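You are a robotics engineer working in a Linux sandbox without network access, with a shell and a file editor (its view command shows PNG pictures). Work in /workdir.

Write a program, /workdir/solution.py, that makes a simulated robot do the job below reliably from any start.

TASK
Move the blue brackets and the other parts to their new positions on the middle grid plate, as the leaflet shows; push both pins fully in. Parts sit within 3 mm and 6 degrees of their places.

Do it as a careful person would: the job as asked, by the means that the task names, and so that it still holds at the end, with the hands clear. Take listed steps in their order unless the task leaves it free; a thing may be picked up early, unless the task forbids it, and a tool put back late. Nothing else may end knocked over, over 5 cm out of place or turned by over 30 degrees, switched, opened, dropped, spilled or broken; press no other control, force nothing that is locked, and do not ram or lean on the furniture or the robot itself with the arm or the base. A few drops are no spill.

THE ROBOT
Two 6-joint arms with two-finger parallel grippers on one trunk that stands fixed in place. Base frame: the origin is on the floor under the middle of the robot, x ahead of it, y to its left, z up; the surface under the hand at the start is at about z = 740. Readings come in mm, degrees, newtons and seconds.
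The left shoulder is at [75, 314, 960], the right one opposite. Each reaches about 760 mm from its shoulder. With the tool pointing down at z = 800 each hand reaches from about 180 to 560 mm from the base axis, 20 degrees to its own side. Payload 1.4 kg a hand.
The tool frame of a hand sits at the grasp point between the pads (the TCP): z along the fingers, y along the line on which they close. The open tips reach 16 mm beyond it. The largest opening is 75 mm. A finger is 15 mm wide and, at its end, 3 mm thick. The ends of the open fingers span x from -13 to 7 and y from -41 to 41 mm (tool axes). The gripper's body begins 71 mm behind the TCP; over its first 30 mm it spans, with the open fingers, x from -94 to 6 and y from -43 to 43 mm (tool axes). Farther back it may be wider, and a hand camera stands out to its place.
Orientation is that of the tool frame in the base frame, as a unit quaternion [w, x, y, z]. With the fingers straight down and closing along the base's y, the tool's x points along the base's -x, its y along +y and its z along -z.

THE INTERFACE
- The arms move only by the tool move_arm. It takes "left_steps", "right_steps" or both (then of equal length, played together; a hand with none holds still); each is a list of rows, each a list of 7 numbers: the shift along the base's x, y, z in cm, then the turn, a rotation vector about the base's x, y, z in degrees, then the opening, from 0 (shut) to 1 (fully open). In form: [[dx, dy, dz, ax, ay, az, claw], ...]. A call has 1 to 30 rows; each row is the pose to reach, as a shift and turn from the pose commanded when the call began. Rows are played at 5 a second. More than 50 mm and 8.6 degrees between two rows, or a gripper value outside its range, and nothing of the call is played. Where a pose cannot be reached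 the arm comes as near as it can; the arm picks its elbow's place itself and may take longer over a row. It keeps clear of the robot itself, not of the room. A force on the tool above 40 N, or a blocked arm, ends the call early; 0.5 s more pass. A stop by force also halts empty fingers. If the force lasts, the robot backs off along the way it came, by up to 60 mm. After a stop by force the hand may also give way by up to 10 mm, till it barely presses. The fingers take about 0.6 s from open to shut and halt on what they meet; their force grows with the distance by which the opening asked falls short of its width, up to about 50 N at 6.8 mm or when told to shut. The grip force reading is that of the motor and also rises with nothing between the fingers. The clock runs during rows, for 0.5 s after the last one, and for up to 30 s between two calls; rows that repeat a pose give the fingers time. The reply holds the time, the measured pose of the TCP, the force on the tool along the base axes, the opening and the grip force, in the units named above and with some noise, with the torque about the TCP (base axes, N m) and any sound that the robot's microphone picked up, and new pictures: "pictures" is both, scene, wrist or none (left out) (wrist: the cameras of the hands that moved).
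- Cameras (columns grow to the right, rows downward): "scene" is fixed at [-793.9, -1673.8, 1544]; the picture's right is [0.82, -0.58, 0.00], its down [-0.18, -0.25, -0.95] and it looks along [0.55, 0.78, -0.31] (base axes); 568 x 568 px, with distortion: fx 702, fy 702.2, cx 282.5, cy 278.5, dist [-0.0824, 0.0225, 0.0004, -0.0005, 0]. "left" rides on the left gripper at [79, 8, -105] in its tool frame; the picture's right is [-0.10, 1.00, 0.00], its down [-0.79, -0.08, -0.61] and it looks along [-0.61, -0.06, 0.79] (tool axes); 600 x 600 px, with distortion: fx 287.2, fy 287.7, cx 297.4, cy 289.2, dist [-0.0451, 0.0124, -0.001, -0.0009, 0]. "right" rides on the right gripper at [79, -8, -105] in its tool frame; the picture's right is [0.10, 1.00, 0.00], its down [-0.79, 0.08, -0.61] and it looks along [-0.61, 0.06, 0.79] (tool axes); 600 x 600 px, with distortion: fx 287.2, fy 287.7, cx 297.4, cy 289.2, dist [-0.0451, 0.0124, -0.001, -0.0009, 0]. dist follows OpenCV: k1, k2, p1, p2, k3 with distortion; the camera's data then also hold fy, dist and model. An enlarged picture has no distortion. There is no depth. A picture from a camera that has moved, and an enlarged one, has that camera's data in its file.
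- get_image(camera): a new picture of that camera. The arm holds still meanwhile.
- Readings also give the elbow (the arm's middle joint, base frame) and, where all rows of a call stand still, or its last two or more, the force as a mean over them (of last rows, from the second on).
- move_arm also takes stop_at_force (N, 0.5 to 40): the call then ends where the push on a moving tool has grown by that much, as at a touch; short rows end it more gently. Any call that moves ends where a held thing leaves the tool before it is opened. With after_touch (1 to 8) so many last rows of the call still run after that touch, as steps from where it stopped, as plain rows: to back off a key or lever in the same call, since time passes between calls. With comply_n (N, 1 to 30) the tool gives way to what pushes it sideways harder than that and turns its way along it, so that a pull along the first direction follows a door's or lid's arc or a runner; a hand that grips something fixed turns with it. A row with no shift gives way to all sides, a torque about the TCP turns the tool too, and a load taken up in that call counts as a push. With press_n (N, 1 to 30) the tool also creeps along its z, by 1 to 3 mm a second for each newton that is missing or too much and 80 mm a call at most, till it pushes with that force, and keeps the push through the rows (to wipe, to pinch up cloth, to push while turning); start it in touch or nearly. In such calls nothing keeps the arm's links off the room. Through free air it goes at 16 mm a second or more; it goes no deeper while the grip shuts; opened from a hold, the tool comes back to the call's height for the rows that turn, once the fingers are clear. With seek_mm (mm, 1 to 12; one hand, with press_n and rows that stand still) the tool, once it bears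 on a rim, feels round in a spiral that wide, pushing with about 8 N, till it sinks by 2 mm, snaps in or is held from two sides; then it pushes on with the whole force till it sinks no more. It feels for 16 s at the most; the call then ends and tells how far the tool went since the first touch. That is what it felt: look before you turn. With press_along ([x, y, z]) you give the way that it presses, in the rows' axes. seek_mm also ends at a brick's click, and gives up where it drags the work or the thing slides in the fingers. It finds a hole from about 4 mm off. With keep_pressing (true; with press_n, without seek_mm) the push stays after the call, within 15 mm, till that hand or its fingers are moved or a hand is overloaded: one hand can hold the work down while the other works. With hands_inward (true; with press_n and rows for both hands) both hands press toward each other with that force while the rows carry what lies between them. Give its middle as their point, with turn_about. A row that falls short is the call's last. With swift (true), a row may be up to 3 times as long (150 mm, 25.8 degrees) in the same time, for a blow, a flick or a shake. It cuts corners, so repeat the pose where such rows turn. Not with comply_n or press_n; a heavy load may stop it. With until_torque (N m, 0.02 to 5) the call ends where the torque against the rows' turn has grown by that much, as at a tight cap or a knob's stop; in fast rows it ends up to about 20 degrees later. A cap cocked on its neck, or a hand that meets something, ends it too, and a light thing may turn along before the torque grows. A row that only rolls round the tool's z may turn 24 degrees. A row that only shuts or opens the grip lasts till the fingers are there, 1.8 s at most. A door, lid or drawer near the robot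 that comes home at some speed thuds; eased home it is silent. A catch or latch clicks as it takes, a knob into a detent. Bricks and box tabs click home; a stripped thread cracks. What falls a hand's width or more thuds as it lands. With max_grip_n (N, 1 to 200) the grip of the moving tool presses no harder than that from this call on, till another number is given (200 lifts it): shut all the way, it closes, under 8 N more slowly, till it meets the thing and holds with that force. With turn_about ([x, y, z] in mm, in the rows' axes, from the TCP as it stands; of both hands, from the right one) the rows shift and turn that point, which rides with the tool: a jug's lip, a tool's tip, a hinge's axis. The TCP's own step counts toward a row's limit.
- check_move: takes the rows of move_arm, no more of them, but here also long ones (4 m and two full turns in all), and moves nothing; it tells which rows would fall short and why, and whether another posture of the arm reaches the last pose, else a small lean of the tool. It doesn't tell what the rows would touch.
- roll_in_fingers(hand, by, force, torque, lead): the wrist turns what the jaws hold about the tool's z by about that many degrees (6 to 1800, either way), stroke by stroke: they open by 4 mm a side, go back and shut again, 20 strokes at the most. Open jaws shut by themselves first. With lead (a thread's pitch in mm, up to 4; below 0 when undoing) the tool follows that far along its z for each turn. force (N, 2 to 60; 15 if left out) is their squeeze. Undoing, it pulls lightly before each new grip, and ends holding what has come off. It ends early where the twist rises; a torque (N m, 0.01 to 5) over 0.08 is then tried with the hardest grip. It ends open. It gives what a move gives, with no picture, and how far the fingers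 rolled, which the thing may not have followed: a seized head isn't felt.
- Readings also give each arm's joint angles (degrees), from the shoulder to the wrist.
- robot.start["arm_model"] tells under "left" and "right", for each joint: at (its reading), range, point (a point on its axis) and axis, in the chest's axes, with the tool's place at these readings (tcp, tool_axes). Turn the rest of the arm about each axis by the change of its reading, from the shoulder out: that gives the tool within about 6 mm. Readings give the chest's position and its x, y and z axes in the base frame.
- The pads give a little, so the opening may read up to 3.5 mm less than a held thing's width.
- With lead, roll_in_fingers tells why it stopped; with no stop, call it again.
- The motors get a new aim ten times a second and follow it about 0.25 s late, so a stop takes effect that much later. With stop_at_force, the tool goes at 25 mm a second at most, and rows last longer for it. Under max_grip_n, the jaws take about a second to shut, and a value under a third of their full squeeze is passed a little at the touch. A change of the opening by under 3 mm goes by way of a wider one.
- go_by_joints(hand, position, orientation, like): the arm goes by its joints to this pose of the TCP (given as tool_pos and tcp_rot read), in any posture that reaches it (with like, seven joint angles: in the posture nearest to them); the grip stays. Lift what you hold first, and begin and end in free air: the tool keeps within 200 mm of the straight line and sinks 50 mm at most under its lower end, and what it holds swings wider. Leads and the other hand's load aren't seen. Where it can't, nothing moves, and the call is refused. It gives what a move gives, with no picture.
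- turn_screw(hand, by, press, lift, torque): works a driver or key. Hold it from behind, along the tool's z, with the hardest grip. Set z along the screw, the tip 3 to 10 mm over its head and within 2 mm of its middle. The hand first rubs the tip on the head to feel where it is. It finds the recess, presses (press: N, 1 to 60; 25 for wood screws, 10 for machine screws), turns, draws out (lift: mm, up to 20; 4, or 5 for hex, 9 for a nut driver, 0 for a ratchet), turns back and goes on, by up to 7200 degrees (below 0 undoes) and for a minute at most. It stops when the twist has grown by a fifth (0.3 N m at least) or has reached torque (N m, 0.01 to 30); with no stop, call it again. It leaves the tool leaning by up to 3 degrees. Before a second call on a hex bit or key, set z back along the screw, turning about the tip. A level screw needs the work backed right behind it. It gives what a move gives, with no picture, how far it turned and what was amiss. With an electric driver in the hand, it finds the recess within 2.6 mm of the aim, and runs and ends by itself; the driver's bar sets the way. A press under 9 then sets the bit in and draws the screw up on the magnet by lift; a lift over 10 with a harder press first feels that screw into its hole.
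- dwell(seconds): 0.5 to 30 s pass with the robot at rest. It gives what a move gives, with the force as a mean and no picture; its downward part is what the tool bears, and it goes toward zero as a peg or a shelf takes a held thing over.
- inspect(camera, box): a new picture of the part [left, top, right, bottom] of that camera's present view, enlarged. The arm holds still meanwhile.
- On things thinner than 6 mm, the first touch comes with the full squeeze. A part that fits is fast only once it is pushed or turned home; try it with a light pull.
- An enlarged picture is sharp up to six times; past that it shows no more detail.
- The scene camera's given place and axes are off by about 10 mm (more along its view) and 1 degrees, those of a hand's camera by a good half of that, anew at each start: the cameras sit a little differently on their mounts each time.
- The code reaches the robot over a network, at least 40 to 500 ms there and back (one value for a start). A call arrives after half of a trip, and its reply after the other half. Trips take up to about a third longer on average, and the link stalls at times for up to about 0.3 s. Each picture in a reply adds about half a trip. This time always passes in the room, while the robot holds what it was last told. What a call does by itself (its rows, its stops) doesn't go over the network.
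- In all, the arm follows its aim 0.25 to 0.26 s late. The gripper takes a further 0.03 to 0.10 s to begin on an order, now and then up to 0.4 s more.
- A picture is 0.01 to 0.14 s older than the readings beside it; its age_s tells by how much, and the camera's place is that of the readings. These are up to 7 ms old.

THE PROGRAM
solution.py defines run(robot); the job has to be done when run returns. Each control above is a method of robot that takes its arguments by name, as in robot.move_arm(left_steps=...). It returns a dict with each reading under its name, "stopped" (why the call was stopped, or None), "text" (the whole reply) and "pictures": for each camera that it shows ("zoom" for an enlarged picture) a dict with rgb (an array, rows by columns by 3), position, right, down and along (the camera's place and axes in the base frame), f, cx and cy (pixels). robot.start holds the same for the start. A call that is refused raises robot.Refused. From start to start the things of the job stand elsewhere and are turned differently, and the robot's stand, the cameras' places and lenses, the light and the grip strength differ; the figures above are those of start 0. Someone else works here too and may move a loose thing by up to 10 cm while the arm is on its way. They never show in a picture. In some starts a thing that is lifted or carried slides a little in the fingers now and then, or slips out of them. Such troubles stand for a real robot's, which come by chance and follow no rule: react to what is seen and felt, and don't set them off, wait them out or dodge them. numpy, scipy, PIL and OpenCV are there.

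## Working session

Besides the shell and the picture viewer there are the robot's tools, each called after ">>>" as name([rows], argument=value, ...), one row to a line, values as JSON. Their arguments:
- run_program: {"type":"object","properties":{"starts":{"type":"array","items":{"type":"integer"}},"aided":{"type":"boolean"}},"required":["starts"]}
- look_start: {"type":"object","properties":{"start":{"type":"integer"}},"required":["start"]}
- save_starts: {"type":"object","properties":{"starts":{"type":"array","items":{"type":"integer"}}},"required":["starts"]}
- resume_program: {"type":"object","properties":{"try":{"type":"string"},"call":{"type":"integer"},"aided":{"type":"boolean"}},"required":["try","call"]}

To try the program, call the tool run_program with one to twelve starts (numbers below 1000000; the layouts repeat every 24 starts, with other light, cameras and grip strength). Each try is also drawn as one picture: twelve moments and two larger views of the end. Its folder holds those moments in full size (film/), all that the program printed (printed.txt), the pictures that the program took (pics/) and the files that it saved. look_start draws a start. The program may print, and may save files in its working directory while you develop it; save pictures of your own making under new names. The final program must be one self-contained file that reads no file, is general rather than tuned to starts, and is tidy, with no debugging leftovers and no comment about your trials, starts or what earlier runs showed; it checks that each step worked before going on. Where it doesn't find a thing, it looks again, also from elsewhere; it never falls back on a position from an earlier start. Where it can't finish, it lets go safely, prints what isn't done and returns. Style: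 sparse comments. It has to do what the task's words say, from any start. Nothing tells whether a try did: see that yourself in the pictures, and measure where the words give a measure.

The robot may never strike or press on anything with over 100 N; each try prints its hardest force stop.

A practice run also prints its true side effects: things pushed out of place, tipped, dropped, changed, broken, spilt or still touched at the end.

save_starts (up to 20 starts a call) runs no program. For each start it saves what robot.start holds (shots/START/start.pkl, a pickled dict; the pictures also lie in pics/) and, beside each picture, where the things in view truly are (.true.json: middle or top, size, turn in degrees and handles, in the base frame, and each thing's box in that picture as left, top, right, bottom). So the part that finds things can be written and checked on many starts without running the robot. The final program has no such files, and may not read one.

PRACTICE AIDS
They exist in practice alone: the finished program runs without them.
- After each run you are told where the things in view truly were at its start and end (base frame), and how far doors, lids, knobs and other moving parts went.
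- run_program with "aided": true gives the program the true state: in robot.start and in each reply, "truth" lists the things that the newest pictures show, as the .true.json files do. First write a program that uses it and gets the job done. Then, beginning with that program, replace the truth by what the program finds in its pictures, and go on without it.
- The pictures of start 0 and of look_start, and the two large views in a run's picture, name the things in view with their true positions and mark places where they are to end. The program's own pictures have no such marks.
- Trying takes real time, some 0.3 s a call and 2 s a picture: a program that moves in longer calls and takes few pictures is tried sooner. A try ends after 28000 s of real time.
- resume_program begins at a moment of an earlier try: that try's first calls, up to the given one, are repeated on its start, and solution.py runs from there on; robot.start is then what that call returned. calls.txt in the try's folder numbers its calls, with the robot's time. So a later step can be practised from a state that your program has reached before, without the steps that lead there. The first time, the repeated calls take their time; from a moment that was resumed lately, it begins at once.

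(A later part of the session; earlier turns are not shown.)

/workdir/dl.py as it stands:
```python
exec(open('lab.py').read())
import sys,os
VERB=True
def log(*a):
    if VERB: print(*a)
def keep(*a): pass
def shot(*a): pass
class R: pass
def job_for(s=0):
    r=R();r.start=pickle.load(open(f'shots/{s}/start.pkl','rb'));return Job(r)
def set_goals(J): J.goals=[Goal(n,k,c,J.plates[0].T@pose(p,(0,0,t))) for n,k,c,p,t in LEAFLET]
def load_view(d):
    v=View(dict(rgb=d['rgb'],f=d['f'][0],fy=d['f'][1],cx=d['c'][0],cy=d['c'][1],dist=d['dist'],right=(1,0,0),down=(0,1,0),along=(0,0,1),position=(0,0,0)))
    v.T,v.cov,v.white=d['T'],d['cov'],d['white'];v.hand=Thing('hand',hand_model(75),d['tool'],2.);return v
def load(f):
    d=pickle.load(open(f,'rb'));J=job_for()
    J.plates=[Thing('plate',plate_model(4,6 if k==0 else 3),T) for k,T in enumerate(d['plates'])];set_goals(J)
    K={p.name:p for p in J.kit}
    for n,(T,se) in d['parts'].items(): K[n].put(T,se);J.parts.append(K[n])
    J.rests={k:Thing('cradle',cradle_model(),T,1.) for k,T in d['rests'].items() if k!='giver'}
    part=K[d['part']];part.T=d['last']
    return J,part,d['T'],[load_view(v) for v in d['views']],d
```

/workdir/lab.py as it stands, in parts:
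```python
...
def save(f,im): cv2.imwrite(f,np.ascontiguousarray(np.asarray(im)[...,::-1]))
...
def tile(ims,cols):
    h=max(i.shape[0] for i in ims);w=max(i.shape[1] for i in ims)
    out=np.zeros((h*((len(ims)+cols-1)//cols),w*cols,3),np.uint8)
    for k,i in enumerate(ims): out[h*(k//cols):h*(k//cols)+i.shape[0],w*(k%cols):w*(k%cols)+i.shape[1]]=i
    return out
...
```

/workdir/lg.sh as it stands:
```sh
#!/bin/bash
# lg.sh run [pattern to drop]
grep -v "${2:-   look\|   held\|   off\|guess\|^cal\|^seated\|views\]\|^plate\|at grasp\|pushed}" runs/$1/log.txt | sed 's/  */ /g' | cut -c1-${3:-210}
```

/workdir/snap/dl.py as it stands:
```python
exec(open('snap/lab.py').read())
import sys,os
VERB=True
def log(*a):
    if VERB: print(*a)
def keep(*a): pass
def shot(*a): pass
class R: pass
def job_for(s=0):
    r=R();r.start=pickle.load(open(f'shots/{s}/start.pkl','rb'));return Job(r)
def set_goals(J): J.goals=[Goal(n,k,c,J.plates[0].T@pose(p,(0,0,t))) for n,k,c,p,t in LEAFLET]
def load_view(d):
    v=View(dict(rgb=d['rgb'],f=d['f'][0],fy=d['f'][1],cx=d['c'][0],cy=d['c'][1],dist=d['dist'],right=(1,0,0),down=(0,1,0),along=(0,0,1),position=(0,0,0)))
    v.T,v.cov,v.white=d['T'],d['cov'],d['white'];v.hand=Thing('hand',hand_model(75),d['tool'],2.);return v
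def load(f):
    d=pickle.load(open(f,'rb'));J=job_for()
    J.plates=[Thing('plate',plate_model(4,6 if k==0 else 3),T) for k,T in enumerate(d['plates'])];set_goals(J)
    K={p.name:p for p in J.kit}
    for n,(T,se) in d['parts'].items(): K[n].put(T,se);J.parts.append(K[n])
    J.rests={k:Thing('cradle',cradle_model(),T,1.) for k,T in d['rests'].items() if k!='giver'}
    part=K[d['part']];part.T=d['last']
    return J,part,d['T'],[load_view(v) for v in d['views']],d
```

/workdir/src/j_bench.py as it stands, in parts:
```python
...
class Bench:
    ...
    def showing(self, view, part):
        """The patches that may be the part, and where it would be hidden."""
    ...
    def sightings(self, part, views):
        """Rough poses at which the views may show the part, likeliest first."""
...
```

>>> run_program(starts=[20,22,23,24,25,26,39,43], aided=true)

```text
start 20: the program ran to its end; ended at 983 s after 351 calls; force stops 1, the hardest at 40 N; side effects: none; picture: runs/019_start20/film.png
truly, at the start (base frame, mm): fork bracket middle [485.0, 270.0, 774.0], turned -90.0 degrees; fork bracket middle [510.0, -165.0, 774.0], turned 0.0 degrees; fork bracket middle [610.0, 345.0, 774.0], turned 0.0 degrees; riser middle [635.0, -240.0, 765.0], turned -90.0 degrees; riser middle [610.0, 245.0, 765.0], turned 0.0 degrees; rest pillar middle [485.0, -265.0, 768.0], turned -90.0 degrees; rest pillar middle [535.0, -265.0, 768.0], turned -90.0 degrees; test strip middle [699.0, 455.0, 755.0], turned -28.0 degrees; drilled link middle [451.0, -388.0, 753.0], turned 8.0 degrees; clevis pin middle [468.0, 464.0, 764.0], turned -64.0 degrees; clevis pin middle [490.0, 421.0, 764.0], turned -64.0 degrees; pin cradle middle [480.0, 443.0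, 751.0], turned -64.0 degrees
truly, at the end (base frame, mm): fork bracket middle [546.0, -10.0, 794.0], turned -90.0 degrees; fork bracket middle [470.0, -85.0, 774.0], turned 0.0 degrees; fork bracket middle [546.0, 140.0, 794.0], turned -90.0 degrees; riser middle [545.0, 140.0, 765.0], turned -90.0 degrees; riser middle [545.0, -10.0, 765.0], turned -90.0 degrees; rest pillar middle [445.0, 115.0, 768.0], turned -45.0 degrees; rest pillar middle [445.0, 15.0, 768.0], turned -61.0 degrees; test strip middle [732.0, 495.0, 743.0], turned -32.0 degrees; drilled link middle [546.0, 65.0, 802.0], turned -90.0 degrees; clevis pin middle [543.0, 140.0, 801.0], turned -90.0 degrees; clevis pin middle [542.0, -10.0, 801.0], turned 90.0 degrees; pin cradle middle [507.0, 455.0, 751.0], turned -68.0 degrees
Looking again, since the link slipped out of the fingers.
Looking again, since the second pin slipped out of the fingers.
Looking again, since the first pin slipped out of the fingers.
Looking again, since the fingers didn't get hold of the first pin.
Looking again, since the fingers didn't get hold of the strip.
Stopped: the strip lies where the fingers can't take it.
Not done: strip.

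start 22: the program ran to its end; ended at 1287 s after 388 calls; force stops 0; side effects: none; picture: runs/019_start22/film.png
truly, at the start (base frame, mm): fork bracket middle [485.0, 270.0, 774.0], turned -90.0 degrees; fork bracket middle [510.0, -165.0, 774.0], turned 0.0 degrees; fork bracket middle [610.0, 345.0, 774.0], turned 0.0 degrees; riser middle [635.0, -240.0, 765.0], turned -90.0 degrees; riser middle [610.0, 245.0, 765.0], turned 0.0 degrees; rest pillar middle [485.0, -265.0, 768.0], turned -90.0 degrees; rest pillar middle [535.0, -265.0, 768.0], turned -90.0 degrees; test strip middle [585.0, 444.0, 755.0], turned 21.0 degrees; drilled link middle [528.0, -363.0, 753.0], turned 22.0 degrees; clevis pin middle [417.0, 501.0, 764.0], turned -69.0 degrees; clevis pin middle [435.0, 456.0, 764.0], turned -69.0 degrees; pin cradle middle [427.0, 479.0, 751.0], turned -69.0 degrees; strip rest middle [585.0, 444.0, 746.0], turned 21.0 degrees
truly, at the end (base frame, mm): fork bracket middle [546.0, 140.0, 794.0], turned -90.0 degrees; fork bracket middle [417.0, -202.0, 754.0], turned 106.0 degrees; fork bracket middle [470.0, -85.0, 774.0], turned 0.0 degrees; riser middle [545.0, 140.0, 765.0], turned -90.0 degrees; riser middle [545.0, -10.0, 765.0], turned -90.0 degrees; rest pillar middle [445.0, 115.0, 768.0], turned -45.0 degrees; rest pillar middle [445.0, 15.0, 768.0], turned -45.0 degrees; test strip middle [562.0, 292.0, 763.0], turned 21.0 degrees; drilled link middle [405.0, -127.0, 750.0], turned 105.0 degrees; clevis pin middle [519.0, 240.0, 766.0], turned 129.0 degrees; clevis pin middle [542.0, 140.0, 802.0], turned 89.0 degrees; pin cradle middle [427.0, 479.0, 751.0], turned -68.0 degrees; strip rest middle [585.0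, 444.0, 746.0], turned 21.0 degrees
Looking again, since the link slipped out of the fingers.
Looking again, since the second pin slipped out of the fingers.
Looking again, since the first pin slipped out of the fingers.
Looking again, since the strip slipped out of the fingers.
Looking again, since the strip slipped out of the fingers.
Looking again, since the strip is no longer where it was.
Stopped: the strip lies where the fingers can't take it.
Not done: strip.

start 23: the program ran to its end; ended at 1159 s after 387 calls; force stops 0; side effects: none; picture: runs/019_start23/film.png
truly, at the start (base frame, mm): fork bracket middle [485.0, 270.0, 774.0], turned -90.0 degrees; fork bracket middle [510.0, -165.0, 774.0], turned 0.0 degrees; fork bracket middle [610.0, 345.0, 774.0], turned 0.0 degrees; riser middle [635.0, -240.0, 765.0], turned -90.0 degrees; riser middle [610.0, 245.0, 765.0], turned 0.0 degrees; rest pillar middle [485.0, -265.0, 768.0], turned -90.0 degrees; rest pillar middle [535.0, -265.0, 768.0], turned -90.0 degrees; test strip middle [551.0, 462.0, 755.0], turned -31.0 degrees; drilled link middle [573.0, -390.0, 753.0], turned -32.0 degrees; clevis pin middle [394.0, 451.0, 764.0], turned -61.0 degrees; clevis pin middle [417.0, 409.0, 764.0], turned -61.0 degrees; pin cradle middle [407.0, 430.0, 751.0], turned -61.0 degrees; strip rest middle [551.0, 462.0, 746.0], turned -31.0 degrees
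truly, at the end (base frame, mm): fork bracket middle [545.0, 139.0, 794.0], turned -90.0 degrees; fork bracket middle [353.0, -247.0, 754.0], turned 64.0 degrees; fork bracket middle [470.0, -85.0, 774.0], turned 0.0 degrees; riser middle [545.0, 139.0, 765.0], turned -90.0 degrees; riser middle [545.0, -11.0, 765.0], turned -90.0 degrees; rest pillar middle [445.0, 115.0, 768.0], turned -44.0 degrees; rest pillar middle [445.0, 15.0, 768.0], turned -60.0 degrees; test strip middle [445.0, 65.0, 781.0], turned -90.0 degrees; drilled link middle [396.0, -185.0, 760.0], turned 63.0 degrees; clevis pin middle [542.0, 139.0, 801.0], turned -90.0 degrees; clevis pin middle [515.0, 139.0, 766.0], turned 137.0 degrees; pin cradle middle [407.0, 430.0, 751.0], turned -61.0 degrees; strip rest middle [551.0, 462.0, 746.0], turned -31.0 degrees
Looking again, since the link slipped out of the fingers.
Looking again, since the second pin slipped out of the fingers.
Looking again, since the first pin slipped out of the fingers.
Looking again, since the strip slipped out of the fingers.
Looking again, since the strip slipped out of the fingers.
All parts are in place and both pins are home.

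start 24: the program ran to its end; ended at 1652 s after 511 calls; force stops 0; side effects: none; picture: runs/019_start24/film.png
truly, at the start (base frame, mm): fork bracket middle [485.0, 270.0, 774.0], turned -90.0 degrees; fork bracket middle [510.0, -165.0, 774.0], turned 0.0 degrees; fork bracket middle [610.0, 345.0, 774.0], turned 0.0 degrees; riser middle [635.0, -240.0, 765.0], turned -90.0 degrees; riser middle [610.0, 245.0, 765.0], turned 0.0 degrees; rest pillar middle [485.0, -265.0, 768.0], turned -90.0 degrees; rest pillar middle [535.0, -265.0, 768.0], turned -90.0 degrees; test strip middle [664.0, 437.0, 755.0], turned 19.0 degrees; drilled link middle [491.0, -387.0, 753.0], turned -26.0 degrees; clevis pin middle [490.0, 468.0, 764.0], turned -102.0 degrees; clevis pin middle [480.0, 421.0, 764.0], turned -102.0 degrees; pin cradle middle [486.0, 444.0, 751.0], turned -102.0 degrees
truly, at the end (base frame, mm): fork bracket middle [546.0, 140.0, 794.0], turned -90.0 degrees; fork bracket middle [546.0, -10.0, 794.0], turned 90.0 degrees; fork bracket middle [470.0, -85.0, 774.0], turned 0.0 degrees; riser middle [545.0, 140.0, 765.0], turned -90.0 degrees; riser middle [545.0, -10.0, 765.0], turned -90.0 degrees; rest pillar middle [445.0, 115.0, 768.0], turned -45.0 degrees; rest pillar middle [445.0, 15.0, 768.0], turned -45.0 degrees; test strip middle [446.0, 65.0, 781.0], turned -90.0 degrees; drilled link middle [545.0, 65.0, 802.0], turned 90.0 degrees; clevis pin middle [542.0, 140.0, 801.0], turned -90.0 degrees; clevis pin middle [541.0, -10.0, 801.0], turned 90.0 degrees; pin cradle middle [487.0, 445.0, 751.0], turned -102.0 degrees
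Looking again, since the link slipped out of the fingers.
Looking again, since the link slipped out of the fingers.
Looking again, since the first pin slipped out of the fingers.
Looking again, since the first pin is no longer where it was.
Looking again, since the second pin slipped out of the fingers.
Looking again, since the strip slipped out of the fingers.
Looking again, since the strip slipped out of the fingers.
All parts are in place and both pins are home.

start 25: the program ran to its end; ended at 1329 s after 470 calls; force stops 1, the hardest at 40 N; side effects: none; picture: runs/019_start25/film.png
truly, at the start (base frame, mm): fork bracket middle [485.0, 270.0, 774.0], turned -90.0 degrees; fork bracket middle [510.0, -165.0, 774.0], turned 0.0 degrees; fork bracket middle [610.0, 345.0, 774.0], turned 0.0 degrees; riser middle [635.0, -240.0, 765.0], turned -90.0 degrees; riser middle [610.0, 245.0, 765.0], turned 0.0 degrees; rest pillar middle [485.0, -265.0, 768.0], turned -90.0 degrees; rest pillar middle [535.0, -265.0, 768.0], turned -90.0 degrees; test strip middle [693.0, 448.0, 755.0], turned 24.0 degrees; drilled link middle [471.0, -399.0, 753.0], turned 11.0 degrees; clevis pin middle [383.0, 369.0, 764.0], turned -88.0 degrees; clevis pin middle [385.0, 321.0, 764.0], turned -88.0 degrees; pin cradle middle [386.0, 345.0, 751.0], turned -88.0 degrees
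truly, at the end (base frame, mm): fork bracket middle [545.0, 140.0, 794.0], turned -89.0 degrees; fork bracket middle [546.0, -10.0, 794.0], turned 90.0 degrees; fork bracket middle [470.0, -85.0, 774.0], turned 0.0 degrees; riser middle [545.0, 140.0, 765.0], turned -89.0 degrees; riser middle [545.0, -10.0, 765.0], turned -90.0 degrees; rest pillar middle [445.0, 115.0, 768.0], turned -44.0 degrees; rest pillar middle [445.0, 15.0, 768.0], turned 14.0 degrees; test strip middle [445.0, 64.0, 781.0], turned -90.0 degrees; drilled link middle [545.0, 65.0, 802.0], turned 90.0 degrees; clevis pin middle [542.0, 140.0, 801.0], turned -90.0 degrees; clevis pin middle [542.0, -10.0, 801.0], turned 90.0 degrees; pin cradle middle [391.0, 345.0, 751.0], turned -88.0 degrees
Looking again, since the link slipped out of the fingers.
Looking again, since the link slipped out of the fingers.
Looking again, since the link doesn't seem to sit in its place.
Looking again, since the first pin slipped out of the fingers.
Looking again, since the second pin slipped out of the fingers.
Looking again, since the second pillar slipped out of the fingers.
Looking again, since the strip slipped out of the fingers.
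Looking again, since the strip slipped out of the fingers.
Looking again, since the fingers didn't get hold of the strip.
All parts are in place and both pins are home.

start 26: the program ran to its end; ended at 1337 s after 382 calls; force stops 0; side effects: none; picture: runs/019_start26/film.png
truly, at the start (base frame, mm): fork bracket middle [485.0, 270.0, 774.0], turned -90.0 degrees; fork bracket middle [510.0, -165.0, 774.0], turned 0.0 degrees; fork bracket middle [610.0, 345.0, 774.0], turned 0.0 degrees; riser middle [635.0, -240.0, 765.0], turned -90.0 degrees; riser middle [610.0, 245.0, 765.0], turned 0.0 degrees; rest pillar middle [485.0, -265.0, 768.0], turned -90.0 degrees; rest pillar middle [535.0, -265.0, 768.0], turned -90.0 degrees; test strip middle [707.0, 442.0, 755.0], turned -32.0 degrees; drilled link middle [515.0, -364.0, 753.0], turned 24.0 degrees; clevis pin middle [485.0, 476.0, 764.0], turned -86.0 degrees; clevis pin middle [488.0, 428.0, 764.0], turned -86.0 degrees; pin cradle middle [488.0, 452.0, 751.0], turned -86.0 degrees
truly, at the end (base frame, mm): fork bracket middle [545.0, 140.0, 794.0], turned 90.0 degrees; fork bracket middle [545.0, -10.0, 794.0], turned 90.0 degrees; fork bracket middle [610.0, 345.0, 774.0], turned 0.0 degrees; riser middle [545.0, 140.0, 765.0], turned 90.0 degrees; riser middle [545.0, -10.0, 765.0], turned -90.0 degrees; rest pillar middle [485.0, -265.0, 768.0], turned -90.0 degrees; rest pillar middle [535.0, -265.0, 768.0], turned -90.0 degrees; test strip middle [707.0, 442.0, 755.0], turned -32.0 degrees; drilled link middle [546.0, 64.0, 802.0], turned 90.0 degrees; clevis pin middle [484.0, 476.0, 764.0], turned -86.0 degrees; clevis pin middle [468.0, 31.0, 767.0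], turned -75.0 degrees; pin cradle middle [488.0, 452.0, 751.0], turned -86.0 degrees
Looking again, since the red riser slipped out of the fingers.
Looking again, since the fingers didn't get hold of the red riser.
Looking again, since the first bracket slipped out of the fingers.
Looking again, since the link slipped out of the fingers.
Looking again, since the link is no longer where it was.
Looking again, since the link slipped out of the fingers.
Looking again, since the link doesn't seem to sit in its place.
Looking again, since the second pin slipped out of the fingers.
Leaving out one view, since the right hand can't reach there.
Leaving out one view, since the left hand can't reach there.
Stopped: the second pin is nowhere to be seen.
Not done: first pin, second pin, third bracket, first pillar, second pillar, strip.

start 39: the program ran to its end; ended at 1986 s after 502 calls; force stops 0; side effects: none; picture: runs/019_start39/film.png
truly, at the start (base frame, mm): fork bracket middle [485.0, 270.0, 774.0], turned -90.0 degrees; fork bracket middle [510.0, -165.0, 774.0], turned 0.0 degrees; fork bracket middle [610.0, 345.0, 774.0], turned 0.0 degrees; riser middle [635.0, -240.0, 765.0], turned -90.0 degrees; riser middle [610.0, 245.0, 765.0], turned 0.0 degrees; rest pillar middle [485.0, -265.0, 768.0], turned -90.0 degrees; rest pillar middle [535.0, -265.0, 768.0], turned -90.0 degrees; test strip middle [676.0, 441.0, 755.0], turned -10.0 degrees; drilled link middle [495.0, -353.0, 753.0], turned -16.0 degrees; clevis pin middle [510.0, 484.0, 764.0], turned -100.0 degrees; clevis pin middle [502.0, 437.0, 764.0], turned -100.0 degrees; pin cradle middle [508.0, 460.0, 751.0], turned -100.0 degrees
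truly, at the end (base frame, mm): fork bracket middle [545.0, 140.0, 794.0], turned -90.0 degrees; fork bracket middle [545.0, -10.0, 794.0], turned 91.0 degrees; fork bracket middle [610.0, 345.0, 774.0], turned 0.0 degrees; riser middle [545.0, 140.0, 765.0], turned -90.0 degrees; riser middle [545.0, -10.0, 765.0], turned -90.0 degrees; rest pillar middle [485.0, -265.0, 768.0], turned -90.0 degrees; rest pillar middle [535.0, -265.0, 768.0], turned -90.0 degrees; test strip middle [676.0, 441.0, 755.0], turned -10.0 degrees; drilled link middle [567.0, -188.0, 766.0], turned 17.0 degrees; clevis pin middle [510.0, 484.0, 764.0], turned -100.0 degrees; clevis pin middle [502.0, 437.0, 764.0], turned -100.0 degrees; pin cradle middle [508.0, 460.0, 751.0], turned -100.0 degrees
Looking again, since the red riser slipped out of the fingers.
Looking again, since the link slipped out of the fingers.
Leaving out one view, since the right hand can't reach there.
Leaving out one view, since the left hand can't reach there.
Looking again, since the link is no longer where it was.
Looking again, since the link is no longer where it was.
Looking again, since the link is no longer where it was.
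Leaving out one view, since the right hand can't reach there.
Leaving out one view, since the left hand can't reach there.
Looking again, since there is no free way for the left hand.
Leaving out one view, since the right hand can't reach there.
Leaving out one view, since the left hand can't reach there.
Stopped: the link is nowhere to be seen.
Not done: link, first pin, second pin, third bracket, first pillar, second pillar, strip.

start 43: the program ran to its end; ended at 926 s after 324 calls; force stops 0; side effects: none; picture: runs/019_start43/film.png
truly, at the start (base frame, mm): fork bracket middle [485.0, 270.0, 774.0], turned -90.0 degrees; fork bracket middle [510.0, -165.0, 774.0], turned 0.0 degrees; fork bracket middle [610.0, 345.0, 774.0], turned 0.0 degrees; riser middle [635.0, -240.0, 765.0], turned -90.0 degrees; riser middle [610.0, 245.0, 765.0], turned 0.0 degrees; rest pillar middle [485.0, -265.0, 768.0], turned -90.0 degrees; rest pillar middle [535.0, -265.0, 768.0], turned -90.0 degrees; test strip middle [692.0, 465.0, 755.0], turned -32.0 degrees; drilled link middle [518.0, -356.0, 753.0], turned 16.0 degrees; clevis pin middle [422.0, 502.0, 764.0], turned -57.0 degrees; clevis pin middle [448.0, 462.0, 764.0], turned -57.0 degrees; pin cradle middle [436.0, 483.0, 751.0], turned -57.0 degrees
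truly, at the end (base frame, mm): fork bracket middle [546.0, 140.0, 794.0], turned -90.0 degrees; fork bracket middle [546.0, -10.0, 794.0], turned 90.0 degrees; fork bracket middle [470.0, -85.0, 774.0], turned 0.0 degrees; riser middle [545.0, 140.0, 765.0], turned -90.0 degrees; riser middle [545.0, -10.0, 765.0], turned -90.0 degrees; rest pillar middle [445.0, 115.0, 768.0], turned -45.0 degrees; rest pillar middle [445.0, 15.0, 768.0], turned -45.0 degrees; test strip middle [722.0, 502.0, 743.0], turned -42.0 degrees; drilled link middle [545.0, 64.0, 802.0], turned -90.0 degrees; clevis pin middle [542.0, -10.0, 801.0], turned 90.0 degrees; clevis pin middle [543.0, 140.0, 801.0], turned -90.0 degrees; pin cradle middle [438.0, 482.0, 751.0], turned -55.0 degrees
Looking again, since the link slipped out of the fingers.
Looking again, since the link slipped out of the fingers.
Looking again, since the second pin slipped out of the fingers.
Looking again, since the first pin slipped out of the fingers.
Looking again, since the fingers didn't get hold of the strip.
Stopped: the strip lies where the fingers can't take it.
Not done: strip.
```

```bash
cd /workdir; cat o1.txt; for s in 23 22; do echo "== $s"; ./lg.sh 019_start$s | sed -n '/TEST DROP/,$p' | grep -v "kept\|sightings.*\[\]" | cut -c1-170 | sed -n '/pin ->/,/third bracket ->/p'; done
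```

```text
10 red riser any 6s [ 576.8 -119.7  758.4] x [-1. -0.  0.] z [-0.   0.9 -0.4] c5.2 w20
42 link meet 26s [532.6  16.1 783.5] x [ 0. -1.  0.] z [0.7 0.  0.8] c2.9 w26
47 link any 9s [ 555.8 -123.7  753. ] x [ 1.  0. -0.] z [ 0. -0.  1.] c8.2 w12
49 link any 20s [562.7  46.2 753.8] x [ 1.  -0.2  0. ] z [-0.  -0.2  1. ] c4.2 w12
51 first pin any 34s [402.4 456.2 746.3] x [-0.4  0.9 -0.1] z [-0.6 -0.4 -0.7] c0.9 w16
57 first pin meet 42s [500.3  -0.6 766.4] x [-0.4 -0.9 -0.1] z [ 0.9 -0.4 -0.2] c2.5 w8
69 second pin any 16s [511.3 205.1 746.4] x [ 1.  -0.  -0.1] z [-0.1  0.4 -0.9] c7.0 w8
83 first pillar direct 36s [ 500.3 -196.9  769.8] x [-0.2 -0.1  1. ] z [ 0.5 -0.9  0. ] c5.0 w20
86 first pillar NONE 20s [ 499.4 -116.8  749.9] x [ 0.2  0.7 -0.7] z [ 1.  -0.3  0. ] 
87 first pillar meet 36s [464.9  72.  769.9] x [ 0.3 -0.6 -0.7] z [ 0.9  0.5 -0. ] c5.0 w20
88 first pillar meet 29s [420.4 134.5 769.9] x [ 0.5  0.5 -0.7] z [ 0.8 -0.6  0. ] c2.5 w20
93 second pillar NONE 13s [ 529.2 -114.1  750. ] x [ 0.  -0.6 -0.8] z [1. 0. 0.] 
99 second pillar any 20s [ 515.3 -117.   749.9] x [-0.4 -0.6 -0.7] z [ 0.8 -0.6 -0. ] c12.8 w20
103 strip any 18s [653.9 353.2 752.8] x [ 0.3 -0.9 -0. ] z [-0.4 -0.1 -0.9] c14.7 w50
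{'riser': {'meet': 14, 'direct': 4, 'any': 1, 'park': 1}, 'bracket': {'meet': 20, 'direct': 8, 'park': 2}, 'link': {'park': 1, 'direct': 2, 'meet': 5, 'any': 2}, 'pin': {'meet': 9, 'any': 2, 'direct': 9}, 'pillar': {'direct': 14, 'NONE': 2, 'meet': 3, 'any': 1}, 'strip': {'direct': 9, 'any': 1}}
== 23
second pin -> first pin left c0.4 w16 at[-12.5 0. 3.2] from [390.9 462.9 761.7] z[ 0.6 0.3 -0.7] tilt-0 to [540. 7.2 802. ] call 165
 there 89 0.94 [-0.3 0.3 -0.2 0.2 -0.3 -0.3] [shot 64]
 shut [-0.4 0.9 -0.3 0.3 0. 0.3] [-1.4 0.4 0.7] 14.6 for 16
 !! call 171 TEST DROP at [500.0, 143.4, 868.2] w 0.1
TROUBLE the second pin slipped out of the fingers 171
sightings second pin [(0.51, array([421.2, 219.8, 768.3])), (0.58, array([612.4, 328. , 759.8])), (0.69, array([540.1, 98.7, 777.4])), (0.85, array([611.1, -5.8, 762.9]))
second pin -> first pin left c2.5 w8 at[12. 0. -3.] from [419.5 212.9 748.6] z[-0. -0.1 -1. ] tilt-5 to MEET right w16 at [-12.5 3.2 -0. ] call 181
 there 93 0.84 [-0.1 -0.4 -0.9 0. 0.1 -0.1] [shot 67]
 shut [-0.7 0.5 -0.5 0.1 0.2 -0.2] [-0.8 0.4 2.1] 6.3 for 8
 now c2.5 w8 at[12. 0. -3.] from [420.1 211.8 766. ] z[-0. -0.1 -1. ] tilt-5 to MEET right w16 at [-12.5 3.2 -0. ]
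 shut [-0.1 -0.4 0.5 -0.2 0.1 -0.1] [-0.3 -0.6 1.8] 14.4 for 16
 confirm second pin 85 1.0 [ 0.2 0. -0.2 -0. 0.2 0.2]
first pin -> second pin left c0.4 w16 at[-12.5 0. 3.2] from [414.5 420.5 761.2] z[ 0.6 0.3 -0.7] tilt-3 to [539.2 157.2 802. ] call 219
 there 89 0.92 [-1.1 -0.3 -0. 0.4 -0.9 -0. ] [shot 85]
 shut [-0.5 -0.1 -0.4 0.1 0. 0. ] [-0.2 0.8 2.8] 14.6 for 16
 !! call 226 TEST DROP at [462.0, 146.6, 858.1] w 0.0
TROUBLE the first pin slipped out of the fingers 226
sightings first pin [(0.34, array([533.6, -15.5, 763.7])), (0.56, array([555.3, 214.5, 769.2])), (2.58, array([515.7, 182.2, 799.1])), (2.9, array([451.7, 264.4, 777.9]))
first pin -> second pin right c0.6 w16 at[-12.5 0. 3.4] from [540. 7.2 802. ] z[ 0.5 0. -0.9] tilt0 to [539.2 157.2 802. ] call 235
 there 47 1.0 [ 0.3 -0.1 -0.5 -0. 0.3 0.1] [shot 88]
 shut [-0.4 -0. -1.4 0.1 -0.1 -0.2] [-1.1 0.6 0.4] 14.4 for 16
 laying down
first pin -> second pin right c2.5 w8 at[12. 0. -3.] from [ 301.8 -209.5 748.7] z[-0.1 0.1 -1. ] tilt1 to MEET left w16 at [-12.5 -1.6 2.8] call 254
 there 89 0.93 [-0.1 -0.2 -0.3 -0.3 -0.2 0. ] [shot 91]
 shut [0.9 0.5 0.3 0.1 0. 0.1] [-1.4 0.5 -1.2] 6.7 for 8
 now c2.5 w8 at[12. 0. -3.] from [ 301.7 -209.1 768. ] z[-0.1 0.1 -1. ] tilt1 to MEET left w16 at [-12.5 -1.6 2.8]
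 shut [-0.2 -0.7 -0.2 -0.1 0.3 0.2] [0.2 1.7 0.5] 14.5 for 16
 confirm first pin 104 1.0 [ 0. 0.3 -0. -0. 0. -0.2]
third bracket -> third bracket left c0.6 w28 at[ 0. 0. 15.4] from [617.1 362.6 760. ] z[ 0.5 0. -0.9] tilt0 to [479.3 -68.1 760. ] call 289
== 22
second pin -> first pin left c0.4 w16 at[-12.5 0. 3.2] from [421.2 454.7 761. ] z[ 0.6 0.3 -0.7] tilt1 to [531.7 -7.6 802. ] call 187
 there 83 0.98 [ 0.2 -0.3 -0.5 0.1 -0.3 -0. ] [shot 53]
 shut [-0.3 0.2 0.2 0.1 0. -0.1] [ 0.3 -0.1 -0.6] 14.7 for 16
 !! call 193 TEST DROP at [483.9, 326.8, 857.8] w 0.1
TROUBLE the second pin slipped out of the fingers 193
sightings second pin [(0.33, array([609.2, 325.7, 766.9])), (0.39, array([524.5, 119. , 761.9])), (0.45, array([522.4, 353.4, 770.4])), (1.57, array([522.8, 344.4, 781.5]
second pin -> first pin left c1.7 w16 at[-12.5 0. 3.8] from [528.2 357.6 768.3] z[ 0.6 0.2 -0.8] tilt0 to [531.7 -7.6 802. ] call 215
 there 65 0.91 [ 0.1 -0.2 -0.4 0.5 -1. 0.3] [shot 56]
 shut [ 0.5 -0.7 0.8 0.1 -0.3 0.2] [-0.6 -0.7 2.3] 14.4 for 16
 confirm second pin 103 1.0 [ 0.4 0.2 -0.1 -0. 0. -0.1]
first pin -> second pin left c0.4 w16 at[-12.5 0. 3.2] from [402.9 499.7 761.7] z[ 0.6 0.3 -0.7] tilt1 to [530.3 142.4 802. ] call 238
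 there 85 0.96 [ 0.7 -0.4 -0.8 0.3 -0.6 -0.2] [shot 67]
 shut [-0.1 0.6 -0.1 0.3 -0.3 -0. ] [-0.3 0.6 2.3] 14.3 for 16
 !! call 245 TEST DROP at [479.8, 225.8, 853.1] w 0.0
TROUBLE the first pin slipped out of the fingers 245
sightings first pin [(0.31, array([524. , -16.3, 765.4])), (0.59, array([556.9, 32. , 755.9])), (0.88, array([409.8, 73.7, 770.3])), (1.0, array([417.6, 100.9, 772.5]))]
first pin -> second pin right c0.6 w16 at[-12.5 0. 3.4] from [531.7 -7.6 802. ] z[ 0.5 0.2 -0.9] tilt10 to [530.3 142.4 802. ] call 254
 there 44 0.93 [ 0.1 0. -0.4 -0. 0.2 0.1] [shot 70]
 shut [-0.2 -0.7 -1.5 0. 0.3 -0.2] [ 1.1 0.7 -0.3] 14.1 for 16
 laying down
first pin -> second pin right c0.6 w16 at[-12.5 0. 3.4] from [ 353.5 -200.7 748.8] z[ 0.4 0.1 -0.9] tilt3 to [530.3 142.4 802. ] call 273
 there 74 1.0 [ 0.3 0.3 -1. 0.1 -0.6 -0.3] [shot 73]
 shut [ 0.5 0.4 0. 0.3 -0.1 0.3] [-0.8 -0.3 0.3] 14.4 for 16
 confirm first pin 106 1.0 [ 0.2 0.3 -0.1 -0. 0.1 -0.3]
second bracket -> third bracket left c0.9 w28 at[ 0. 0. 15.6] from [607.5 348.2 760. ] z[ 0.6 0. -0.8] tilt0 to [471.4 -83.1 760. ] call 298
 there 204 0.98 [-0.1 0. 0.1 -0. 0.1 -0. ] [shot 84]
 shut [-0.3 0.5 -1.2 -0.1 0.2 -0. ] [ 2.7 -0.3 2.3] 27.6 for 28
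 confirm second bracket 409 0.99 [ 0.1 -0.1 0.3 -0.1 -0. -0.2]
first pillar -> first pillar right c0.6 w20 at[ 0. 0. 11.9] from [ 487.8 -263.3 760. ] z[ 0.5 0. -0.9] tilt0 to [444.6 116.6 760. ] call 316
 there 68 1.0 [-0.1 -0. 0.1 -0. 0. 0. ] [shot 95]
 shut [-1. 0.2 -0.4 -0.2 0.1 0. ] [-4.3 0.5 0. ] 18.5 for 20
 confirm first pillar 147 0.97 [ 0.3 0.5 -0.1 -0. -0.1 0.1]
second pillar -> second pillar right c0.1 w20 at[ 0. 0. 11.] from [ 537.8 -262.9 760. ] z[ 0.3 0. -1. ] tilt0 to [445.5 16.6 760. ] call 332
 there 65 0.89 [-0. 0.1 0.1 -0. 0.1 0. ] [shot 102]
 shut [-0.2 0.2 -0.8 -0.1 0.1 0. ] [-3.6 -1.5 1.4] 18.6 for 20
 confirm second pillar 151 1.0 [ 0.1 0.1 0.3 -0.1 0.1 -0. ]
strip -> strip left c0.4 w50 at[0. 0. 2.2] from [581.1 447.7 752.4] z[ 0.4 0.2 -0.9] tilt0 to [445. 66.6 778.2] call 347
 there 254 0.98 [ 0.5 -0.4 -0.5 -0.1 -0.2 -0.1] [shot 109]
 shut [ 0.3 1. -0.8 0.1 0. 0. ] [-3.7 -1.8 0.9] 49.3 for 50
 !! call 353 TEST DROP at [583.8, 443.6, 779.4] w 0.1
TROUBLE the strip slipped out of the fingers 353
sightings strip [(0.07, array([583.8, 448.1, 749. ])), (0.09, array([585.3, 458.9, 742.8])), (1.0, array([569.1, 374.1, 803.2])), (2.1, array([500.1, 275.6, 789.2]))]
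strip -> strip left c1.3 w50 at[-30. 0. 1.9] from [581.1 447.7 752.2] z[ 0.3 0.1 -0.9] tilt0 to [445. 66.6 778.2] call 362
 there 219 0.98 [ 0.2 -0.3 -0.5 0.2 0.1 -0.1] [shot 111]
 shut [ 1.3 0.2 -0. 0.1 -0.1 0. ] [2.3 0.9 1.9] 49.0 for 50
 !! call 369 TEST DROP at [544.8, 325.7, 849.8] w 0.0
TROUBLE the strip slipped out of the fingers 369
sightings strip [(0.25, array([508.7, 354.2, 829.5])), (0.59, array([489.4, 243.6, 818. ])), (0.63, array([477.5, 241.4, 793.7])), (0.63, array([510.2, 383. , 812.8]))]
strip -> strip left c5.1 w50 at[-15. 1.1 5.9] from [576.7 351.9 760.5] z[ 0.2 -0.2 -0.9] tilt-11 to [445. 66.6 778.2] call 378
 there 229 0.54 [ 1.6 -1.3 0.7 -0.3 -0.9 3.5] [shot 114]
TROUBLE the strip is no longer where it was 379
Traceback (most recent call last):
 File "solution.py", line 1757, in run
 stage()
 ~~~~~^^
 File "solution.py", line 1745, in work
 self.complete(goal)
 ~~~~~~~~~~~~~^^^^^^
 File "solution.py", line 1727, in complete
 self.fill(goal, part)
 ~~~~~~~~~^^^^^^^^^^^^
 File "solution.py", line 1705, in fill
 self.carry(part, goal)
 ~~~~~~~~~~^^^^^^^^^^^^
 File "solution.py", line 1678, in carry
 raise Stuck(f"the {part.name} lies where the fingers can't take it")
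<run_path>.Stuck: the strip lies where the fingers can't take it
```

```bash
cd /workdir; for s in 20 43 25; do echo "== $s"; ./lg.sh 019_start$s "   look\|guess\|kept\|sightings.*\[\]\|   off\|   held" | sed -n '/^strip ->/,$p' | sed '/Traceback/,$d' | cut -c1-170 ; done; grep -h "^strip ->" runs/019_start{23,24}/log.txt | sed 's/  */ /g'| cut -c1-170
```

```text
== 20
strip -> strip left c8.0 w50 at[-30. -2.6 8.6] from [696.8 446.9 752.2] z[ 0.6 -0. -0.8] tilt17 to [444.5 54.2 778.2] call 336
 there 233 0.99 [ 0.1 -0.5 -0.9 -0. -0. -0.1] [shot 138]
 at grasp [ 0.2 -0.4 0.5 -0.1 -0.2 -0.3] [-6.2 -1.6 1.2]
 shut [ 2.2 0.3 0.7 0.1 -0.5 -0.4] [-6.3 -1.3 0.9] 0.0 for 50
TROUBLE the fingers didn't get hold of the strip 342
== 43
strip -> strip left c8.0 w50 at[-30. -2.6 8.6] from [679.1 478.3 751.9] z[ 0.6 -0. -0.8] tilt17 to [441.6 70.5 778.2] call 307
 there 223 1.0 [-0.5 -0.1 0.2 -0. 0. -0. ] [shot 115]
 at grasp [ 1.1 -1.3 0.6 0.1 -0.1 -0.3] [0.4 0.9 0.1]
 shut [ 1.8 -0.9 -1.3 0.4 -0.5 -0.5] [ 3.5 1.6 -0.5] 0.1 for 50
TROUBLE the fingers didn't get hold of the strip 315
== 25
strip -> strip left c4.1 w50 at[49.5 0. 0.4] from [680.1 444.4 758.3] z[ 0.5 0.2 -0.9] tilt0 to [439.8 56. 784.2] call 398
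 there 179 1.0 [ 0.6 -0.4 -0.4 -0. 0.1 -0.2] [shot 148]
 at grasp [ 0.4 1.5 -1.1 0.1 0.2 -0. ] [2.8 0. 0.5]
 shut [-0.4 1.3 -3. 0.2 0.3 -0.3] [0.4 0.2 0.3] 49.3 for 50
 !! call 405 TEST DROP at [646.7, 426.2, 776.0] w 0.0
TROUBLE the strip slipped out of the fingers 405
sightings strip [(0.08, array([684.1, 452.7, 744.2])), (0.09, array([694.1, 444.2, 741.4])), (0.75, array([586.9, 282.9, 803.3])), (0.92, array([537. , 358.9, 799.1]))]
strip -> strip left c4.1 w50 at[49.5 0. 5.6] from [680.9 444.5 752.3] z[ 0.5 0.2 -0.9] tilt0 to [439.8 56. 778.2] call 414
 there 214 0.99 [ 0.4 -0.4 -0.2 -0. -0.1 -0.2] [shot 150]
 at grasp [ 2.4 0.6 2.9 0.1 -0.5 0.2] [-3.9 -1.8 0.2]
 shut [ 1.5 0.6 1.4 0.1 -0.3 0.2] [-3.1 -0.3 0.3] 49.0 for 50
 !! call 422 TEST DROP at [512.7, 181.8, 856.4] w 0.0
TROUBLE the strip slipped out of the fingers 422
sightings strip [(0.33, array([493.8, 78.1, 810.8])), (0.59, array([468. , 188.6, 807.5])), (0.59, array([504.5, 115.2, 800.9])), (0.67, array([576.1, 203. , 815.9]))]
strip -> strip left c7.6 w50 at[30. 2. 7.9] from [577.6 182.9 760.2] z[ 0.3 -0.5 -0.8] tilt-14 to [439.8 56. 778.2] call 438
 there 265 0.93 [ 1.1 -1.7 -0.7 0.2 0.1 -0.3] [shot 153]
 at grasp [ 2.2 -0.3 1.2 -0.3 -0.6 -0. ] [-5.5 0.2 1.5]
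 shut [ 9.1 -3.1 6.9 -1.2 -2. -0.1] [-1.8 0.7 4.2] 0.1 for 50
TROUBLE the fingers didn't get hold of the strip 446
strip -> strip left c7.5 w50 at[-45. -1.2 6.3] from [576.4 174.1 760.2] z[ 0.3 -0.2 -0.9] tilt11 to [439.8 56. 778.2] call 453
 there 209 0.96 [ 0.3 -0.6 -0.7 -0.2 0. 0. ] [shot 155]
 at grasp [ 0.2 -0.5 -1.1 0.1 -0.1 0.1] [-3.5 0. 1. ]
 shut [ 2.4 -0.7 -0.4 -0.2 -0.6 -0.1] [ 0.5 -0.6 2.7] 48.9 for 50
 confirm strip 316 0.99 [-0. -0.1 0.1 0. 0.4 -0.3]
strip -> strip left c0.2 w50 at[0. 0. 1.9] from [557.2 479.6 752.1] z[ 0.3 -0.2 -0.9] tilt0 to [453.6 81.8 778.2] call 337
strip -> strip left c1.2 w50 at[-15. 0. 2.6] from [555.3 478.4 752.4] z[ 0.5 -0.3 -0.8] tilt0 to [453.6 81.8 778.2] call 352
strip -> strip left c4.0 w50 at[15. -0.5 4. ] from [543.5 262.4 759.9] z[ 0.2 -0.1 -1. ] tilt7 to [453.6 81.8 778.2] call 369
strip -> strip left c1.8 w50 at[-30. 0. 2.4] from [681.7 451.9 752.4] z[ 0.5 0.2 -0.9] tilt0 to [456.8 83.2 778.2] call 461
strip -> strip left c5.2 w50 at[-15. -1.2 6.3] from [609.8 246.3 760.2] z[ 0.4 -0. -0.9] tilt11 to [456.8 83.2 778.2] call 477
strip -> strip left c5.8 w50 at[30. -0.7 5.5] from [617.5 210. 760.1] z[ 0.6 -0. -0.8] tilt7 to [456.8 83.2 778.2] call 494
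```

```bash
cd /workdir; cat > w7.py <<'E'
# show masks for 'views' files
exec(open('dl.py').read())
ims=[]
for f in sys.argv[1:]:
    J,part,rough,views,d=load(f)
    J.sightings(part,views)
    for v in views[:3]:
        found,hidden=J.showing(v,part)
        im=(255*(v.rgb/255)**.7).astype(np.uint8)
        for k,p in enumerate(found): im[p]=im[p]//2+np.array([(120,0,0),(0,120,0),(0,0,120),(120,120,0),(120,0,120)][k%5],np.uint8)
        ims.append(cv2.resize(im[::-1,::-1][130:],(600,470)))
save('o.png',tile(ims,2))
E
for s in 39 26; do ./lg.sh 019_start$s "   look\|   off\|   held\|guess" | sed -n '/TEST DROP/,$p' | tail -n +$([ $s = 39 ] && echo 1 || echo 1) | grep -A14 -m1 "$([ $s = 39 ] && echo 'TROUBLE the link slipped' || echo 'TROUBLE the second pin slipped')" | cut -c1-220; echo; done;  ./lg.sh 019_start22 "   look\|   off\|   held" | sed -n '/call 369/,/Traceback/p' | cut -c1-200 | grep -v "guess.* 0\.[0-6]"
```

```text
TROUBLE the link slipped out of the fingers 130
sightings link []
 [kept 22 views]
sightings link [(0.44, array([ 563.1, -206.5, 809.8])), (0.68, array([499.6, 45.7, 798.6])), (6.66, array([ 554.6, -109.9, 798.6])), (6.93, array([530. , -85.2, 819. ]))]
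 [kept 23 study]
 [kept 24 study]
 [kept 25 views]
sightings link [(0.65, array([ 544.1, -172. , 779.1])), (0.75, array([622.3, 45.5, 836.7])), (0.75, array([ 632.8, -173.2, 833.3])), (1.02, array([ 551.6, -189.8, 797.3]))]
 [kept 26 study]
 [kept 27 study]
 [kept 28 study]
 [kept 29 views]
sightings link [(0.83, array([616.6, -26.1, 819.1])), (7.58, array([514.9, 61.9, 807.8])), (8.38, array([ 494. , -130.7, 820.8])), (9.25, array([ 542.1, -102.1, 803.2]))]
 [kept 30 study]
 [kept 31 views]

TROUBLE the second pin slipped out of the fingers 259
sightings second pin []
 [kept 34 views]
sightings second pin [(0.84, array([538. , 112.9, 769.6])), (1.0, array([ 447.9, -151.6, 786.8])), (2.19, array([529. , 70.5, 779.3])), (2.31, array([478.3, 52.2, 781.1]))]
 [kept 35 study]
 [kept 36 study]
 [kept 37 views]
sightings second pin [(0.37, array([547.1, -53.8, 768.6])), (0.4, array([521.1, 163.2, 768.8])), (0.51, array([608.8, 323.7, 768.1])), (0.51, array([543.7, 38.1, 769.6]))]
 [kept 38 study]
 [kept 39 study]
 [kept 40 study]
 [kept 41 views]
sightings second pin [(0.36, array([547.7, -62.1, 768.1])), (0.47, array([611. , 327.8, 767.3])), (0.7, array([540.8, 72.7, 768.9])), (0.73, array([535.8, 84.4, 771.2]))]
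 [kept 42 study]
 [kept 43 study]

 !! call 369 TEST DROP at [544.8, 325.7, 849.8] w 0.0
TROUBLE the strip slipped out of the fingers 369
sightings strip []
 [kept 44 views]
sightings strip [(0.25, array([508.7, 354.2, 829.5])), (0.59, array([489.4, 243.6, 818. ])), (0.63, array([477.5, 241.4, 793.7])), (0.63, array([510.2, 383. , 812.8]))]
 [kept 45 study]
 guess [580.9 353.3 755.1] [-0. -0.4 0.9] 23 0.74 276
 guess [576.7 351.9 760.5] [0. 0. 1.] 273 0.95 551
 guess [576.6 357.3 749.6] [ 0. 0.8 -0.6] 13 0.88 196
strip -> strip left c5.1 w50 at[-15. 1.1 5.9] from [576.7 351.9 760.5] z[ 0.2 -0.2 -0.9] tilt-11 to [445. 66.6 778.2] call 378
 there 229 0.54 [ 1.6 -1.3 0.7 -0.3 -0.9 3.5] [shot 114]
TROUBLE the strip is no longer where it was 379
 [kept 46 study]
 guess [555.4 314.2 735.6] [-0.4 0.9 -0.1] -64 0.89 160
 guess [556.4 306. 741.1] [-0.3 0.8 -0.5] -35 0.95 227 [shot 115]
Traceback (most recent call last):
```

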